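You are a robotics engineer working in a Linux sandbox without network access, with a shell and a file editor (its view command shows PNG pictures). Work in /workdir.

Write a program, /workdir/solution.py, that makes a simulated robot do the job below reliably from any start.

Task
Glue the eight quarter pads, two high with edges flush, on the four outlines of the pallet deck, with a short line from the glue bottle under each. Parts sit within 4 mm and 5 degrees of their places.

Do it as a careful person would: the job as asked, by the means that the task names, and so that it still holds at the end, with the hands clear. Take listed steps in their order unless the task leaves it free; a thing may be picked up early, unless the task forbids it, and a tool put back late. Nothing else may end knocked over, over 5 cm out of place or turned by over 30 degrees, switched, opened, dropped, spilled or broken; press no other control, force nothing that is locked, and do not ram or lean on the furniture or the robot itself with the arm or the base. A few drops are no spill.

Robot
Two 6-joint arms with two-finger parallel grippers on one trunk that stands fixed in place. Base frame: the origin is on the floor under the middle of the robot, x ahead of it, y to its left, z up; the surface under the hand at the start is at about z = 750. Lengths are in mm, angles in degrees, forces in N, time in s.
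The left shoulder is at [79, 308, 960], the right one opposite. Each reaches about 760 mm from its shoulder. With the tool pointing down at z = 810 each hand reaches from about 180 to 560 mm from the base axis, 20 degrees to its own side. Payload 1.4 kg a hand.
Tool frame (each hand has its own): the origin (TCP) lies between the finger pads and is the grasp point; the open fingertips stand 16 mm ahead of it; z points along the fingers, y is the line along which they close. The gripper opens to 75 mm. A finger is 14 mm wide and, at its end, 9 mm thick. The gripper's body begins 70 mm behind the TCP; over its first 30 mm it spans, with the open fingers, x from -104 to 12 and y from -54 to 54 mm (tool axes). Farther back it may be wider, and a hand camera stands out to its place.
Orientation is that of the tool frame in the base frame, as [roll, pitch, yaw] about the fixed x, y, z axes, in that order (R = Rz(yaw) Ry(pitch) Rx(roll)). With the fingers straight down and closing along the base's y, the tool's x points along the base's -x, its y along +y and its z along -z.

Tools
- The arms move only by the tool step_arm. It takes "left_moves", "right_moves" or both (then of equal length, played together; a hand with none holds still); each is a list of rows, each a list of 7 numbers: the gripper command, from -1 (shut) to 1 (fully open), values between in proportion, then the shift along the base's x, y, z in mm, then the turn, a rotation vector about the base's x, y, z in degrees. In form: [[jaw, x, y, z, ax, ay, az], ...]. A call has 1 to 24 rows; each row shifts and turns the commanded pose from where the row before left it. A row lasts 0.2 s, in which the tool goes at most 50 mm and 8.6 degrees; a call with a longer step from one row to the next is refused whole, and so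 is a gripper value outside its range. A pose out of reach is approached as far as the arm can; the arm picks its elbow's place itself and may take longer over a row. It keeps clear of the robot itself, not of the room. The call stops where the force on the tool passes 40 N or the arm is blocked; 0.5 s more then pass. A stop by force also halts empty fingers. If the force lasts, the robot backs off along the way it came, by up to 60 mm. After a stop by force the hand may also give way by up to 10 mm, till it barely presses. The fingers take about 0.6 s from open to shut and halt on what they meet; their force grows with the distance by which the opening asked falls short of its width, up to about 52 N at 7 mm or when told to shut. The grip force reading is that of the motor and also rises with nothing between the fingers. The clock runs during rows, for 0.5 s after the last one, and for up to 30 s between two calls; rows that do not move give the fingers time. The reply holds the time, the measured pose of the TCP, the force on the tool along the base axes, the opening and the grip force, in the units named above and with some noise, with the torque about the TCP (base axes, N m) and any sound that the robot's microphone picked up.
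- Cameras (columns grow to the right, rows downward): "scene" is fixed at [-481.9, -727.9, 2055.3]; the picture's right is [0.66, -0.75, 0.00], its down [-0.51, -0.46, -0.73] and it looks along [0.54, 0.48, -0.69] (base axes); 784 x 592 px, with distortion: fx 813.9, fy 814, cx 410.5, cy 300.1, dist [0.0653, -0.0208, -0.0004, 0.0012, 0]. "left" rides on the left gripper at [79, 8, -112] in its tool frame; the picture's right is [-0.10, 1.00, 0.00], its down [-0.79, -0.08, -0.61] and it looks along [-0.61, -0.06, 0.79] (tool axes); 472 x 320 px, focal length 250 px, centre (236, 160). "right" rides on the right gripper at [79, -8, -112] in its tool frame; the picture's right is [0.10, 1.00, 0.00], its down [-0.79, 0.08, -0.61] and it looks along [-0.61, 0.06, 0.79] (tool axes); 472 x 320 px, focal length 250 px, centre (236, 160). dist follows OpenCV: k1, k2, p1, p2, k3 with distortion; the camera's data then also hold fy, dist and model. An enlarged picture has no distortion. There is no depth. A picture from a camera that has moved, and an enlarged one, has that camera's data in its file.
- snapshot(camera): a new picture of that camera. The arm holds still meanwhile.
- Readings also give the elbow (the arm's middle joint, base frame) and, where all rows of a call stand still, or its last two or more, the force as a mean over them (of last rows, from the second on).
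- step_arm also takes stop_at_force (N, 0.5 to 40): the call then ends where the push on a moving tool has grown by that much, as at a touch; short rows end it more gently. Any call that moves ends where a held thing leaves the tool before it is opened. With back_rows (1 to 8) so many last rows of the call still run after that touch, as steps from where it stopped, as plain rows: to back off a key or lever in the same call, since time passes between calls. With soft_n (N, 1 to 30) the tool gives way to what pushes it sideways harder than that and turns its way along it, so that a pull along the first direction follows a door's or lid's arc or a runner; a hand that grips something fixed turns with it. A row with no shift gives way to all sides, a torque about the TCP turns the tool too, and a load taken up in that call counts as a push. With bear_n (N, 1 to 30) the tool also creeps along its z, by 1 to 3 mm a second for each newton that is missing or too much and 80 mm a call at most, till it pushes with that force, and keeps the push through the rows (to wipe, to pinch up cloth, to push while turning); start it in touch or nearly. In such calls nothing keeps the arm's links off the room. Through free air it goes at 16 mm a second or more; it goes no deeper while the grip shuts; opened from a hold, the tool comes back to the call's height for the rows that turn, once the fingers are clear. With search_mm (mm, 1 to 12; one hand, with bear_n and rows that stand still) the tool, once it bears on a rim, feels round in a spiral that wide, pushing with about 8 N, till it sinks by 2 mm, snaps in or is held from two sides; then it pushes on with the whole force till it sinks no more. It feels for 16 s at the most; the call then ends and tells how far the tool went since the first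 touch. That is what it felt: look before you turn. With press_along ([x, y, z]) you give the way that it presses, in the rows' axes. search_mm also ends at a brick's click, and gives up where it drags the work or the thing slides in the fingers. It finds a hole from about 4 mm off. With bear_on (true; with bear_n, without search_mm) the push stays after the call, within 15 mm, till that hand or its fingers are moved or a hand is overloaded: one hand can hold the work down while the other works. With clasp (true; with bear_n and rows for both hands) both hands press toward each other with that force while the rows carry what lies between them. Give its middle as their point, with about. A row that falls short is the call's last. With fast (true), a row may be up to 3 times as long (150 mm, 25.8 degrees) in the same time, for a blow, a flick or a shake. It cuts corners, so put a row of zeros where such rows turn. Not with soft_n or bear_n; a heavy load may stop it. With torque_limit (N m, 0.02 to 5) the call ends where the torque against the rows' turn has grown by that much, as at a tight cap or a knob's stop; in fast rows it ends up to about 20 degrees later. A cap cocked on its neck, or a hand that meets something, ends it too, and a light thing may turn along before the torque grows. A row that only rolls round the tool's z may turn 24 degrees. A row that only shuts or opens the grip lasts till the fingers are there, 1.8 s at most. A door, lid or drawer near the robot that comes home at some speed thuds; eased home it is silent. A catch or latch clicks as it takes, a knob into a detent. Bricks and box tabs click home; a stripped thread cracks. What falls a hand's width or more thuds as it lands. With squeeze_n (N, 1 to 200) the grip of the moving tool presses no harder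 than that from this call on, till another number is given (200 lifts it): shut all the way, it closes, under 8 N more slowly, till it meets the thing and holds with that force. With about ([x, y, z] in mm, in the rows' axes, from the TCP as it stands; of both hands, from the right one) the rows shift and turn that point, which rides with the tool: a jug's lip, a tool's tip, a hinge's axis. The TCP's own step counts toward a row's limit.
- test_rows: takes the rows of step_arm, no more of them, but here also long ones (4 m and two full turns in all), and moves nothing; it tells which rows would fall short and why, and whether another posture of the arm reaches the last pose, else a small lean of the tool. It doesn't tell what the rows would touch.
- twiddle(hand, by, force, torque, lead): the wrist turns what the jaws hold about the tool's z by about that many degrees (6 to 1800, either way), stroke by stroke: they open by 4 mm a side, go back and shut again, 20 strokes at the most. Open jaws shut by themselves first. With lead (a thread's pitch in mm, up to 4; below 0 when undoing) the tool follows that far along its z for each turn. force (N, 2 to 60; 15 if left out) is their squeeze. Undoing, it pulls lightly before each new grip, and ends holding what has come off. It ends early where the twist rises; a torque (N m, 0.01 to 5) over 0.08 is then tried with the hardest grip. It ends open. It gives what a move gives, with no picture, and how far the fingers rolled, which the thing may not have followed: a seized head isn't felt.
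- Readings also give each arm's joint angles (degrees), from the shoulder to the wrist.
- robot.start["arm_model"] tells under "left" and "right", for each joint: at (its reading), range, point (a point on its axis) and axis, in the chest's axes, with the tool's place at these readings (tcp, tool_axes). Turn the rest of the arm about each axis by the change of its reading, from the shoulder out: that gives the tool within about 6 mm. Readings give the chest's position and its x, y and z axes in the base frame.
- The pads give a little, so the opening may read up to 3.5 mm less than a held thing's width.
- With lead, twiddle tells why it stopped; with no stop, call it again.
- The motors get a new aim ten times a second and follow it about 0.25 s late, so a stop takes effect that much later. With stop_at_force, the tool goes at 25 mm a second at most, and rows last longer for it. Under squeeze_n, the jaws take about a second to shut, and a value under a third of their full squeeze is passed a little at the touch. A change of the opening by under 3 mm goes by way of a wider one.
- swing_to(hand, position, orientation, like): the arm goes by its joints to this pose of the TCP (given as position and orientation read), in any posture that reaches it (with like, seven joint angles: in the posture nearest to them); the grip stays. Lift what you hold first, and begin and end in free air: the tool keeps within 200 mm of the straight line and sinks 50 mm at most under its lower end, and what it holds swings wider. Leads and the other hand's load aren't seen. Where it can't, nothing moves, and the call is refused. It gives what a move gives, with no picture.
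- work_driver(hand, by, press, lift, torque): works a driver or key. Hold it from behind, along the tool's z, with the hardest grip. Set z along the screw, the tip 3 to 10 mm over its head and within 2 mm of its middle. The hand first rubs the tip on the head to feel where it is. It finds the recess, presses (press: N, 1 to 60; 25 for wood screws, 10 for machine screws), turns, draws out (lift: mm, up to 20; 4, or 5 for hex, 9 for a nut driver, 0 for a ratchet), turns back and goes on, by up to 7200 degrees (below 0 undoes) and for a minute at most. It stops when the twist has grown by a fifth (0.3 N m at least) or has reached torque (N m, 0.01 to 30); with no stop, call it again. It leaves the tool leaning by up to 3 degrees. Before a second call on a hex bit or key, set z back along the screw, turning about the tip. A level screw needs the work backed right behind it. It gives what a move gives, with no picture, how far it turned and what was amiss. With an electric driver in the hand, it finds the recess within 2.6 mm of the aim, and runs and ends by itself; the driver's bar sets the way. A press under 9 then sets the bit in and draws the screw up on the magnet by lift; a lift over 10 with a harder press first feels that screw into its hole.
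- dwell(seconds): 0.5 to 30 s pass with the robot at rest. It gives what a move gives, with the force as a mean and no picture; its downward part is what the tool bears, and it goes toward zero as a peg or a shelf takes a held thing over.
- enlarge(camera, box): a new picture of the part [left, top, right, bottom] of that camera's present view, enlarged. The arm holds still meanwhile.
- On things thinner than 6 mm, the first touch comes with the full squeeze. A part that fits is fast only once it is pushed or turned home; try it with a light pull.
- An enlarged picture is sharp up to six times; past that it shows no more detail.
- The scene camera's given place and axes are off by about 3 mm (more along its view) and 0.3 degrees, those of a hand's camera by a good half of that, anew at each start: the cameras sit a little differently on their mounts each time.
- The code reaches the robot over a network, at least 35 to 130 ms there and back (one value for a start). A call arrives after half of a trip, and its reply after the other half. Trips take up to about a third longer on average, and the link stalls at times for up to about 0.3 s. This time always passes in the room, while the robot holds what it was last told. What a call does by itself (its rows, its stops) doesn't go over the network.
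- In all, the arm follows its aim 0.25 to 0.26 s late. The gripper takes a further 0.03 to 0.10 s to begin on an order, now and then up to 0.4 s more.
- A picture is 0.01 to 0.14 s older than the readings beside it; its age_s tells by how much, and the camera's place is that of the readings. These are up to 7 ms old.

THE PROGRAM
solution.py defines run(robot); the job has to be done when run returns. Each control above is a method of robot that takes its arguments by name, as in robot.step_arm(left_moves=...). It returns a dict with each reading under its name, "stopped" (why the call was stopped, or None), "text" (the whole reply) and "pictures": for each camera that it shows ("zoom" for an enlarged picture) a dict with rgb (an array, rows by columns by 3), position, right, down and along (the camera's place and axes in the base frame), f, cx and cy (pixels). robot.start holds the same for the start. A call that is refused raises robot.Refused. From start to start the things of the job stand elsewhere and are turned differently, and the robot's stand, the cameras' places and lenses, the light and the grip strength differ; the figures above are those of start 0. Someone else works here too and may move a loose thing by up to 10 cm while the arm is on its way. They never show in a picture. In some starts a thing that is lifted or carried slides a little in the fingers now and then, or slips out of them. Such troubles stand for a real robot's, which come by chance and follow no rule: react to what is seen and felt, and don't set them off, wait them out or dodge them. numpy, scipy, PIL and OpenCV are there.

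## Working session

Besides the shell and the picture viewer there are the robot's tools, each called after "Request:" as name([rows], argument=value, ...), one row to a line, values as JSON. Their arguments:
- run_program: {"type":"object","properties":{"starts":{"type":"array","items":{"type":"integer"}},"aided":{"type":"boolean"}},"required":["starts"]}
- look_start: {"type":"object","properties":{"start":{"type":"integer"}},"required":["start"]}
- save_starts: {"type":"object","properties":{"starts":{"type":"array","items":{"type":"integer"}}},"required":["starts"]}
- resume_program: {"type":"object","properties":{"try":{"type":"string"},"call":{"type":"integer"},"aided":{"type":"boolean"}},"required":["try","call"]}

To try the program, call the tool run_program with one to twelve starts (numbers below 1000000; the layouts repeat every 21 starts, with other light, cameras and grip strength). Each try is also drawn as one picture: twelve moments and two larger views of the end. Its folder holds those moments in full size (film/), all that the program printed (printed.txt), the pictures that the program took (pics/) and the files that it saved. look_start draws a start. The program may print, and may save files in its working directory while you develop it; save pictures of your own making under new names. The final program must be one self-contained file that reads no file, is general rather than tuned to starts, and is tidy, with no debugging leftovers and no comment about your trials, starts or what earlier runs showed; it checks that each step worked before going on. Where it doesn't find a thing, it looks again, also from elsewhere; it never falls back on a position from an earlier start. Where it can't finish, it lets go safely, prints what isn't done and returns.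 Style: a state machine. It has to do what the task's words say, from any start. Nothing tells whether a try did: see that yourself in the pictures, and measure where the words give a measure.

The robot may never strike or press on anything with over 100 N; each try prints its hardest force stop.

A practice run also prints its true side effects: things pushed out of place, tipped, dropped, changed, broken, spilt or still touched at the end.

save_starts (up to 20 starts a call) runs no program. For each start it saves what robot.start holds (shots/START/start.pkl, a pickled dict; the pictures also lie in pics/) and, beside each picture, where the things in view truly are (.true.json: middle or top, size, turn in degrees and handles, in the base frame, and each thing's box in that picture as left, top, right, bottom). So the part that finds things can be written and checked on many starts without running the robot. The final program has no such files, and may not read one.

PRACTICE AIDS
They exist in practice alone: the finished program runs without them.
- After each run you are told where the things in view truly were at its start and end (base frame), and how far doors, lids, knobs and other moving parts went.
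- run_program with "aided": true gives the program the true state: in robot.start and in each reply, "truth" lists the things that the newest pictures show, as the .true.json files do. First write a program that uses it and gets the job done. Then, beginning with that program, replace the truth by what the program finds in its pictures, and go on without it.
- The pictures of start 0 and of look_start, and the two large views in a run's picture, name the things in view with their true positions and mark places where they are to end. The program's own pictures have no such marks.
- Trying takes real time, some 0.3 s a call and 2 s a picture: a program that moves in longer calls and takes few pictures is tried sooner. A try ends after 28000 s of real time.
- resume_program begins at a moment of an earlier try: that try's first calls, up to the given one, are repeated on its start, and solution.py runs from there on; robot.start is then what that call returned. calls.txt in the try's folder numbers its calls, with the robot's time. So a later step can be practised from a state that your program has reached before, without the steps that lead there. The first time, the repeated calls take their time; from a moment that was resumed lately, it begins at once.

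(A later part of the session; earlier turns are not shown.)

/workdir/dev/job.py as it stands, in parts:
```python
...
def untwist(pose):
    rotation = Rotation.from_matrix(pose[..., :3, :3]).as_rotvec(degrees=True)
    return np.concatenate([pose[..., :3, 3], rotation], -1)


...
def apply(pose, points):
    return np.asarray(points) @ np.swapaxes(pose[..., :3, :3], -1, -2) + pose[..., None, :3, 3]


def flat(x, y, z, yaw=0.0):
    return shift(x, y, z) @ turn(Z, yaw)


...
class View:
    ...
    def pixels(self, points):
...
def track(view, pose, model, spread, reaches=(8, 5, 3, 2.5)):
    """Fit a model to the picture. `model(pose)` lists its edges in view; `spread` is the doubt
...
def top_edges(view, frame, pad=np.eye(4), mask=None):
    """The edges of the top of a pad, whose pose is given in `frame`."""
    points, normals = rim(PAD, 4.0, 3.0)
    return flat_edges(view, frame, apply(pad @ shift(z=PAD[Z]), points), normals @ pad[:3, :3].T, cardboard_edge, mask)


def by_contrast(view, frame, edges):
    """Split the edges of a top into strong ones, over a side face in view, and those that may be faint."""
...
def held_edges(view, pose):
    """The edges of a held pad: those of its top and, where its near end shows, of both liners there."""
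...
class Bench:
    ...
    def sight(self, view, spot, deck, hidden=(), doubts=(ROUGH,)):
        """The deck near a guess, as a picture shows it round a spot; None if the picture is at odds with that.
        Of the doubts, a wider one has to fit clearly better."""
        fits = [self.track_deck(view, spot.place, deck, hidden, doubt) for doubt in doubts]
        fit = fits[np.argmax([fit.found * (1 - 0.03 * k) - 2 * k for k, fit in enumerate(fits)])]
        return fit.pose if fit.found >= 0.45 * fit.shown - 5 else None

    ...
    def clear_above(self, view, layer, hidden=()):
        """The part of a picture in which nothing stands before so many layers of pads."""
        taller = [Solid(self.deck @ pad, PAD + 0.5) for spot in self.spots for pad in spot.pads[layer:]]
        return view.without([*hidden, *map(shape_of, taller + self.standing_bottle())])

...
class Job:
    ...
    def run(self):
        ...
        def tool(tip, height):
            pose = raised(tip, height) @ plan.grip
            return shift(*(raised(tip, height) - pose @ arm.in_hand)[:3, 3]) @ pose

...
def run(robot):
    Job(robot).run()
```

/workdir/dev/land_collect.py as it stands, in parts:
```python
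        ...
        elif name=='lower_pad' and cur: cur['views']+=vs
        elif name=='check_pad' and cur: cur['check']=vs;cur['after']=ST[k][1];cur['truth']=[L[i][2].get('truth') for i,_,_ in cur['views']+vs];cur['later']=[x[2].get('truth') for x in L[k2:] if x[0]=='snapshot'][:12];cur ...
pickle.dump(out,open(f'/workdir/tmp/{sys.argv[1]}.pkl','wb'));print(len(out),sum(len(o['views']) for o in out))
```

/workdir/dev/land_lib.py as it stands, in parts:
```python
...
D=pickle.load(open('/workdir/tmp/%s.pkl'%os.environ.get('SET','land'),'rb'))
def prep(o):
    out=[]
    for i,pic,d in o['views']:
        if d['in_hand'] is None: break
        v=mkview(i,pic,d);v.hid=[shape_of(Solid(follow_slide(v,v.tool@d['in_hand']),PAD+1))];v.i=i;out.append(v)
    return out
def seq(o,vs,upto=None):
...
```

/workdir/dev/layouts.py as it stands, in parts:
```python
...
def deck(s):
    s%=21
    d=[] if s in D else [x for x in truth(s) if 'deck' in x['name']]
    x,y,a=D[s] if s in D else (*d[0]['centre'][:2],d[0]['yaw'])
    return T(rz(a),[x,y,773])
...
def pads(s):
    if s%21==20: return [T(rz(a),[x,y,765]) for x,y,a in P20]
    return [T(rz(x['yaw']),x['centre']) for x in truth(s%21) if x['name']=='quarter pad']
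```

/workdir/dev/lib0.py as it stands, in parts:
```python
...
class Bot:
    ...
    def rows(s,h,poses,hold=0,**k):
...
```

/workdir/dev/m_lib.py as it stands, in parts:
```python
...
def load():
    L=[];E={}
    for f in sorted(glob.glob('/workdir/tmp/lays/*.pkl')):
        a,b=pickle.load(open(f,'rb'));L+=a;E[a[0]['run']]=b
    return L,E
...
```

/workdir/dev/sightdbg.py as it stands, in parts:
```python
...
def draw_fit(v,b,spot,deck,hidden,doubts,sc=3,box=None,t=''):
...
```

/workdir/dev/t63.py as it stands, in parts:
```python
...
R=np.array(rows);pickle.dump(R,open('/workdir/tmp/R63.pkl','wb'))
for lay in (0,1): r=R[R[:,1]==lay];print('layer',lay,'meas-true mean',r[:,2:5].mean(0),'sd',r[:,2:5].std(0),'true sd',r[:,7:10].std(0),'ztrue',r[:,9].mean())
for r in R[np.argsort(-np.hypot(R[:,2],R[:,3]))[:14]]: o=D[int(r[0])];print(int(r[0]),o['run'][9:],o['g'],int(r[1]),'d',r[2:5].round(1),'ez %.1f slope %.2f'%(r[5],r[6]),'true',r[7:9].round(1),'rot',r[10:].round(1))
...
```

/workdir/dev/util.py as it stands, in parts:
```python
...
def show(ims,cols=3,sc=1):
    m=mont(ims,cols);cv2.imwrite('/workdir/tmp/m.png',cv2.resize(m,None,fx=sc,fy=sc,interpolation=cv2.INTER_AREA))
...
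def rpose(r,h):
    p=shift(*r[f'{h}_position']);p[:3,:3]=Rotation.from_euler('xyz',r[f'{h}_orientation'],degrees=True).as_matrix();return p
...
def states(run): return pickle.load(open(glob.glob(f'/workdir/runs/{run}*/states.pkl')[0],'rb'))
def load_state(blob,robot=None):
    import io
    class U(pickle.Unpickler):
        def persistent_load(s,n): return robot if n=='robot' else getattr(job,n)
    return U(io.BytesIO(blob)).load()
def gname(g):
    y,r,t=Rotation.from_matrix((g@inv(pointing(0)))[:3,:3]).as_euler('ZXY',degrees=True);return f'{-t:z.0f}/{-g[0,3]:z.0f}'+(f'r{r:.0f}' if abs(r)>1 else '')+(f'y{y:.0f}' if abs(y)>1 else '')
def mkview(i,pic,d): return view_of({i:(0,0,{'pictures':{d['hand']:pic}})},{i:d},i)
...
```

```bash
cd /workdir/dev; cat > t64.py <<'EOF'
from land_lib import *
ims=[]
for a in sys.argv[1:]:
    k=int(a);o=D[k];vs=prep(o);r=seq(o,vs);print(k,r[:,[0,1,2,6,7]].round(1).tolist())
    for n in (len(vs)-2,len(vs)-1):
        a=seq(o,vs,n);v=a[0];im=draw_fit(*a,2,None,k)
        pad=v.tool@v.d['in_hand'];e=held_edges(v,pad)
        for u in v.pixels(apply(pad,e.points)): cv2.circle(im,(int(((u[0]+.5)*2-.5)*16),int(((u[1]+.5)*2-.5)*16)),16,(0,0,255),-1,cv2.LINE_AA,4)
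        t=im[:18,:500].copy();im=im[:440,130:830].copy();im[:18,:500]=t;ims.append(im)
show(ims,2)
EOF
SET=land53 python t64.py 69 52 53
```

```text
69 [[0.0, -1.3, 0.1, 20.0, 33.0], [0.1, 0.5, 0.0, 27.0, 43.0], [0.6, 1.6, 0.1, 29.0, 44.0], [0.5, 1.1, 0.1, 28.0, 43.0], [1.3, 1.2, 0.1, 30.0, 46.0], [1.2, 1.4, 0.1, 30.0, 46.0]]
52 [[0.4, 1.2, 0.1, 85.0, 92.0], [0.2, 1.7, 0.1, 70.0, 79.0], [-0.0, 2.1, 0.1, 74.0, 80.0], [-0.4, 2.2, 0.2, 76.0, 81.0]]
53 [[4.4, -0.2, 0.4, 62.0, 66.0], [6.5, -1.4, 0.6, 46.0, 78.0], [5.0, -0.1, 1.0, 65.0, 79.0], [2.2, 1.2, 0.5, 82.0, 87.0], [1.7, 0.9, 0.1, 66.0, 98.0], [-0.6, 2.1, 0.0, 89.0, 90.0], [0.4, 2.0, 0.5, 86.0, 90.0], [2.6, 1.4, 1.2, 66.0, 80.0], [2.7, 1.6, 1.7, 52.0, 71.0], [2.3, 2.4, 1.7, 71.0, 74.0]]
```

View /workdir/tmp/m.png

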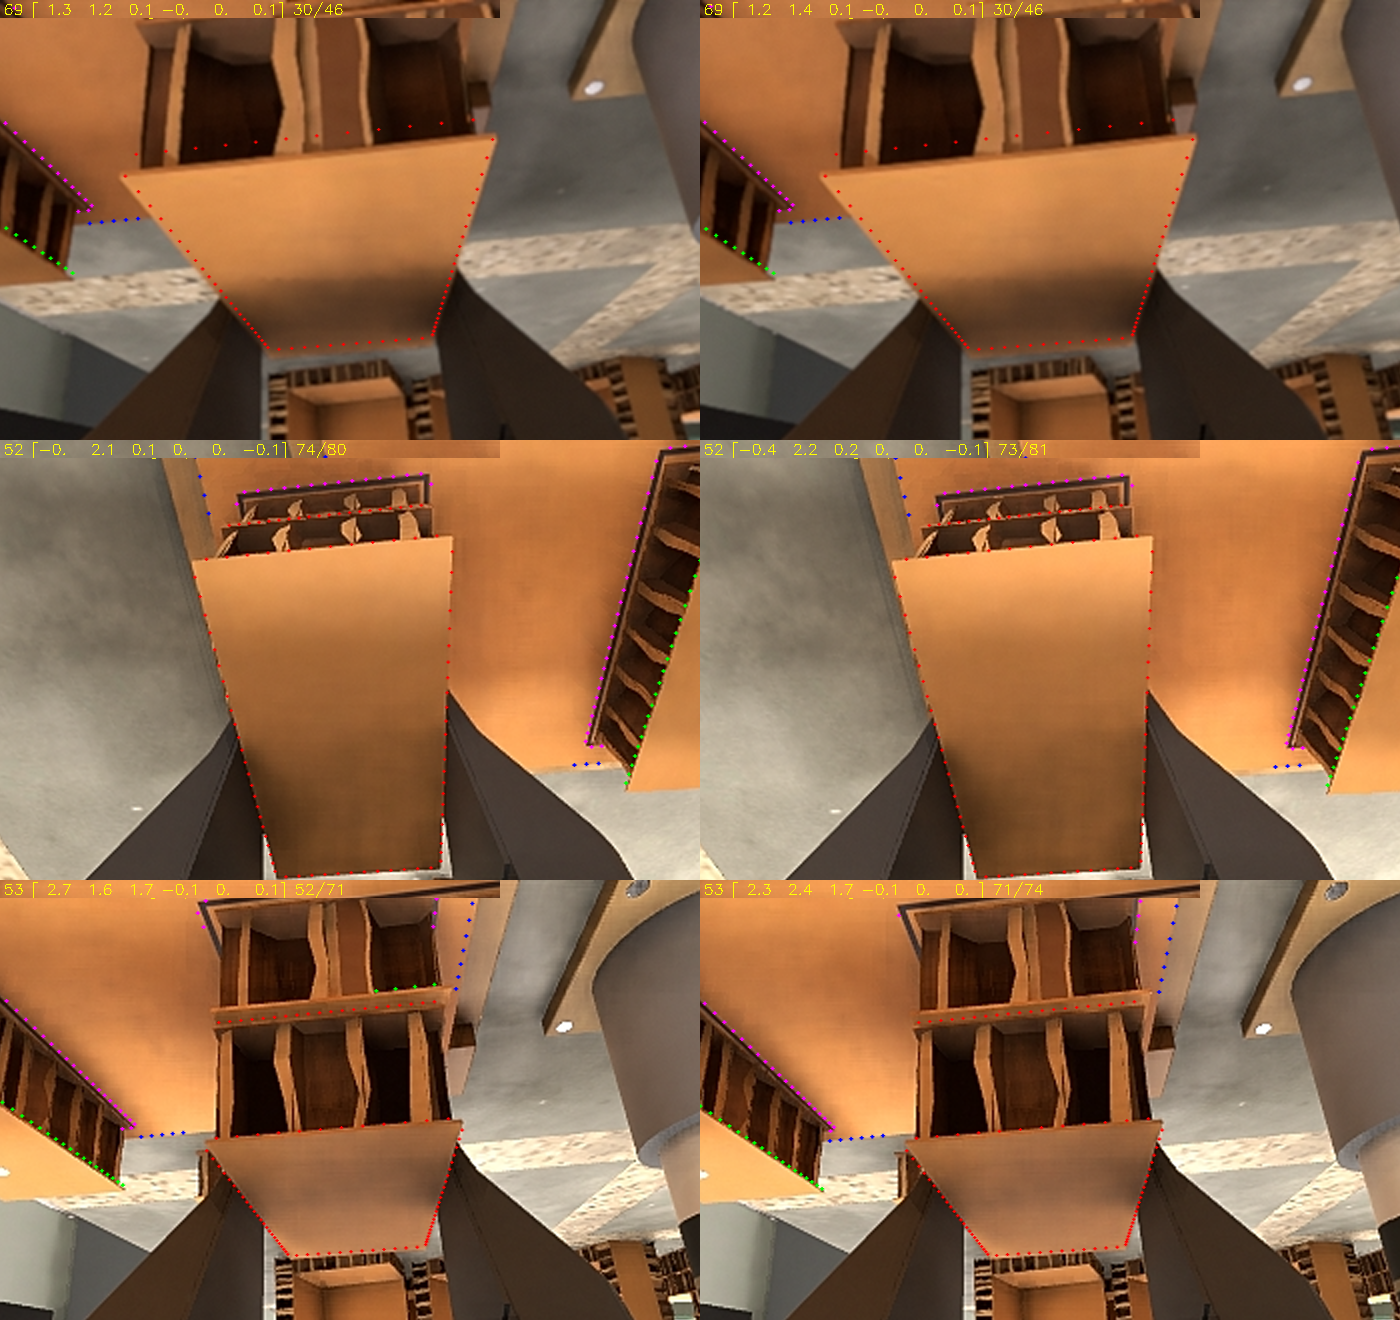

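```bash
cd /workdir/dev; cat > t65.py <<'EOF'
from land_lib import *
R=pickle.load(open('/workdir/tmp/R63.pkl','rb'));rows=[]
for r in R:
    o=D[int(r[0])];J=load_state(o['blob']);A=load_state(o['after']);b=A.bench;spot=A.task.spot
    v=mkview(*o['check'][0]);deck=b.sight(v,spot,b.deck)
    if deck is None: continue
    g=deck@spot.pads[-1];f=track(v,g,lambda p:by_contrast(v,p,top_edges(v,p,mask=b.clear_above(v,len(spot.pads)))),(2,2,.2,.1,.1,1),(5,3,2.5,2))
    c=untwist(inv(deck@J.task.goal)@f.pose);m=r[7:9]+r[2:4]
    L=log(o['run']) if not rows or o['run']!=last else L;last=o['run']
    i=o['views'][-1][0];h=J.task.arm.hand;P=[rpose(x[2],h) for x in L[i-1:i+6] if x[0]!='snapshot']
    d=o['views'][-1][2];mv=[(inv(P[0]@d['in_hand'])@p@d['in_hand'])[:3,3] for p in P]
    rows.append([r[0],r[1],*r[7:9],*m,*c[:2],*mv[3],abs(int(gname(J.task.grip).split('/')[0]))])
X=np.array(rows);t,m,c,mv=X[:,2:4],X[:,4:6],X[:,6:8],X[:,8:11]
for n,s in (('all',X[:,0]>=0),('L0',X[:,1]==0),('L1',X[:,1]==1),('tilt>=20',X[:,11]>=20),('tilt<20',X[:,11]<20)):
    print(n,s.sum(),'land-true',(m-t)[s].std(0),'check-true',(c-t)[s].std(0),'land-check',(m-c)[s].std(0),'moved',mv[s].mean(0),mv[s].std(0),'land+moved-true',(m+mv[:,:2]-t)[s].std(0))
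for x in X[np.argsort(-norm(m-t,axis=1))[:10]]: print(int(x[0]),int(x[1]),'true',x[2:4].round(1),'land',x[4:6].round(1),'check',x[6:8].round(1),'moved',x[8:11].round(1))
EOF
SET=land53 python t65.py
```

```text
all 80 land-true [0.87 0.81] check-true [0.72 0.77] land-check [0.48 0.37] moved [ 0.02  0.02 -0.37] [0.36 0.29 0.31] land+moved-true [0.89 0.81]
L0 40 land-true [0.67 0.9 ] check-true [0.63 0.87] land-check [0.37 0.25] moved [ 0.08 -0.01 -0.37] [0.34 0.24 0.32] land+moved-true [0.67 0.93]
L1 40 land-true [1.03 0.69] check-true [0.8  0.65] land-check [0.56 0.46] moved [-0.03  0.04 -0.37] [0.37 0.34 0.3 ] land+moved-true [1.04 0.66]
tilt>=20 30 land-true [1.05 0.96] check-true [0.86 0.89] land-check [0.56 0.35] moved [-0.06 -0.01 -0.52] [0.35 0.36 0.34] land+moved-true [1.01 0.94]
tilt<20 50 land-true [0.71 0.68] check-true [0.62 0.65] land-check [0.39 0.38] moved [ 0.07  0.03 -0.29] [0.35 0.24 0.25] land+moved-true [0.76 0.7 ]
69 1 true [ 4.  -1.5] land [ 0.1 -0.8] check [3.1 0.1] moved [ 0.2 -0.2 -0.3]
52 1 true [2.  0.5] land [-0.8 -1.3] check [-0.8 -1.1] moved [-0.3  0.1 -0.2]
57 0 true [-1.   1.5] land [ 0.4 -1. ] check [ 0.3 -0.8] moved [-0.2  0.5 -1.4]
8 0 true [ 1.  -2.5] land [ 0.1 -0.2] check [ 0.2 -0.3] moved [ 0.   0.  -0.4]
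50 0 true [ 2.  -1.5] land [0.4 0.1] check [ 0.3 -0.1] moved [-0.1 -0.1 -0.5]
53 1 true [ 3.  -0.5] land [ 1.  -0.7] check [ 1.1 -0.7] moved [-0.5 -0.3 -0.4]
12 1 true [1.  0.5] land [-0.9  0.4] check [-0.9  0.5] moved [ 0.1 -0.1 -0.5]
47 1 true [-1.6 -2.4] land [-0.1 -1.3] check [-1.8 -2.7] moved [-0.2 -0.9 -0.5]
49 0 true [ 1.  -2.5] land [ 0.1 -0.9] check [ 0.2 -0.8] moved [-0.   0.1 -0.6]
13 1 true [ 1.  -0.5] land [-0.3  0.6] check [-0.1  0.5] moved [ 0.4  0.1 -0.4]
```

```bash
cd /workdir/dev; cat > ends.txt <<'EOF'
053_start1008 528 209 819 527 209 789 403 34 788 526 32 788 527 34 819 403 209 789 403 33 819 404 208 820
053_start1010 353 84 819 352 260 819 476 259 789 354 259 789 353 84 789 477 259 820 476 83 789 477 82 819
053_start1011 404 33 819 405 209 788 404 32 789 405 208 818 526 33 788 528 33 819 530 209 818 528 209 788
053_start1012 422 396 819 421 395 788 335 308 788 211 433 789 297 520 788 297 520 819 333 307 819 213 436 819
053_start1015 351 255 792 329 466 830 236 389 791 349 253 823 443 332 831 331 469 800 234 388 821 444 333 800
053_start1017 305 504 831 321 290 792 205 425 822 305 505 801 415 367 801 319 288 823 208 428 791 414 366 831
053_start1018 405 -19 788 528 157 788 404 -19 818 404 157 819 404 159 789 527 -21 820 528 -19 789 528 157 819
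053_start1019 355 -17 818 477 159 789 355 -19 788 354 159 789 478 -17 788 478 159 819 478 -17 819 355 159 819
053_start1025 354 83 789 353 259 789 476 80 819 477 83 789 476 259 819 354 259 819 352 84 820 478 259 788
053_start1026 355 34 788 354 209 819 354 34 818 354 210 789 479 34 788 477 209 818 479 34 819 478 209 788
052_start102 477 208 788 354 209 819 355 32 789 354 208 789 477 30 819 477 208 819 355 33 820 477 33 788
052_start103 353 33 818 354 209 788 354 33 788 478 209 788 476 32 818 354 209 818 477 33 788 478 208 819
052_start104 478 83 788 355 259 819 355 84 789 355 259 788 355 83 819 477 260 819 477 82 818 478 259 788
052_start105 526 204 818 526 209 788 404 33 788 526 33 788 527 35 819 404 209 788 402 32 819 403 209 819
052_start106 355 32 788 355 208 789 355 32 818 476 206 820 478 32 788 355 208 819 477 34 819 478 208 788
052_start107 354 83 818 354 259 819 479 259 789 355 259 788 354 83 788 478 257 820 479 83 789 480 82 819
052_start108 404 33 819 404 208 789 403 32 789 404 208 819 527 32 789 528 31 818 529 210 819 527 208 789
052_start109 422 396 819 421 397 789 333 309 788 210 434 788 296 520 788 295 521 819 333 309 819 209 434 818
052_start110 354 132 788 354 308 819 478 132 789 355 308 789 353 130 819 478 308 789 478 131 819 478 309 820
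052_start111 478 83 788 355 259 819 355 84 788 355 259 789 478 82 819 478 259 788 356 82 818 478 261 819
052_start112 330 469 801 235 391 791 329 467 830 345 252 822 439 330 830 347 254 791 233 390 821 441 333 800
052_start113 403 -69 788 403 107 819 404 -70 819 402 107 789 526 -68 788 526 107 788 526 -70 819 527 107 819
EOF
cat > t66.py <<'EOF'
from util import *
rows=[]
for line in open('ends.txt'):
    run,*n=line.split()
    if len(sys.argv)>1 and run[:3] not in sys.argv[1:]: continue
    T=np.array(n,float).reshape(8,3);ST=states(run);G={}
    for k in sorted(ST):
        if ST[k][0]=='check_pad': J=load_state(ST[k][1]);G[(J.bench.spots.index(J.task.spot),len(J.task.spot.pads)-1)]=(gname(J.task.grip),J.task.spot.pads[-1],J.task.spot.place)
    b=J.bench;M=np.array([G[k][1][:3,3] for k in G]);P=apply(inv(b.deck),T);P=P[norm(P[None]-M[:,None],axis=2).argmin(1)]
    w=np.array([1 if k[1]==0 else .5 for k in G])[:,None]
    x=least_squares(lambda x:(w*(apply(flat(x[0],x[1],0,x[2]),P)-M)[:,:2]).ravel(),[0,0,0],loss='soft_l1',f_scale=.7).x;P=apply(flat(x[0],x[1],0,x[2]),P)
    for k,p,m in zip(G,P,M): rows.append((run[4:],k,G[k][0],(m-p)[:2],(p-G[k][2][:3,3])[:2]))
for lay in (0,1):
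    for nm,f in (('flat',lambda t:-15<t<15),('20',lambda t:t==20),('steep',lambda t:t>20),('neg',lambda t:t<-15)):
        r=[x for x in rows if x[1][1]==lay and f(int(x[2].split('/')[0])) and not x[2].endswith('-20')]
        if r: print(lay,nm,len(r),'meas-true rms',np.sqrt(np.mean([x[3]**2 for x in r],0)),'true rms',np.sqrt(np.mean([x[4]**2 for x in r],0)))
r=[x for x in rows if x[2].endswith('-20')];print('back-20',[(x[2],x[1][1],x[3].round(1).tolist()) for x in r])
for x in sorted(rows,key=lambda x:-norm(x[4]))[:14]: print(x[0],x[1],x[2],'meas-true',x[3].round(1),'true',x[4].round(1))
EOF
python t66.py
```

```text
0 flat 60 meas-true rms [0.4  0.27] true rms [0.53 0.55]
0 20 12 meas-true rms [0.37 0.22] true rms [0.57 0.98]
0 steep 12 meas-true rms [0.46 0.22] true rms [0.55 0.78]
1 flat 50 meas-true rms [0.5  0.45] true rms [0.76 0.73]
1 20 9 meas-true rms [0.64 0.85] true rms [1.19 2.02]
1 steep 23 meas-true rms [0.99 0.62] true rms [1.1  1.15]
1 neg 2 meas-true rms [3.54 0.37] true rms [3.6  1.21]
back-20 [('-10/-20', 0, [-0.8, -0.3]), ('0/-20', 1, [-0.1, 0.3]), ('0/-20', 0, [0.8, 0.0]), ('10/-20', 1, [1.1, 1.2]), ('35/-20', 1, [-2.5, -0.5]), ('35/-20', 1, [-1.1, 0.2]), ('-10/-20', 0, [-0.3, -0.4]), ('0/-20', 0, [-0.6, 0.1])]
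start105 (0, 1) -20/12 meas-true [-5.  -0.2] true [ 5.1 -0.8]
start1012 (2, 1) 20/24 meas-true [0.5 0. ] true [-0.2  4.8]
start108 (0, 1) 20/12 meas-true [ 1.5 -1.4] true [-2.2  2. ]
start1017 (2, 1) 10/-20 meas-true [1.1 1.2] true [-1.2 -2.5]
start107 (1, 1) 28/0 meas-true [-0.4 -0.6] true [0.6 2.7]
start110 (3, 1) 28/0 meas-true [-2.8  1.4] true [ 2.3 -1.4]
start1025 (1, 1) 35/-20 meas-true [-2.5 -0.5] true [ 2.6 -0.3]
start106 (0, 1) 10/12 meas-true [-1.3  0.5] true [ 1.9 -1.8]
start1011 (0, 1) 20/12 meas-true [ 0.7 -1.5] true [-0.1  2.4]
start1018 (1, 1) 35/12 meas-true [-1.3 -0.7] true [ 2.3 -0. ]
start106 (1, 1) 20/12 meas-true [0.2 0.6] true [-2.2 -0.7]
start1017 (0, 1) 0/0 meas-true [-1.  -0.8] true [0.1 2.3]
start1019 (3, 0) 0/0 meas-true [-1.3  0.3] true [1.9 1. ]
start105 (3, 1) 35/12 meas-true [-0.4  0.8] true [ 1.2 -1.7]
```

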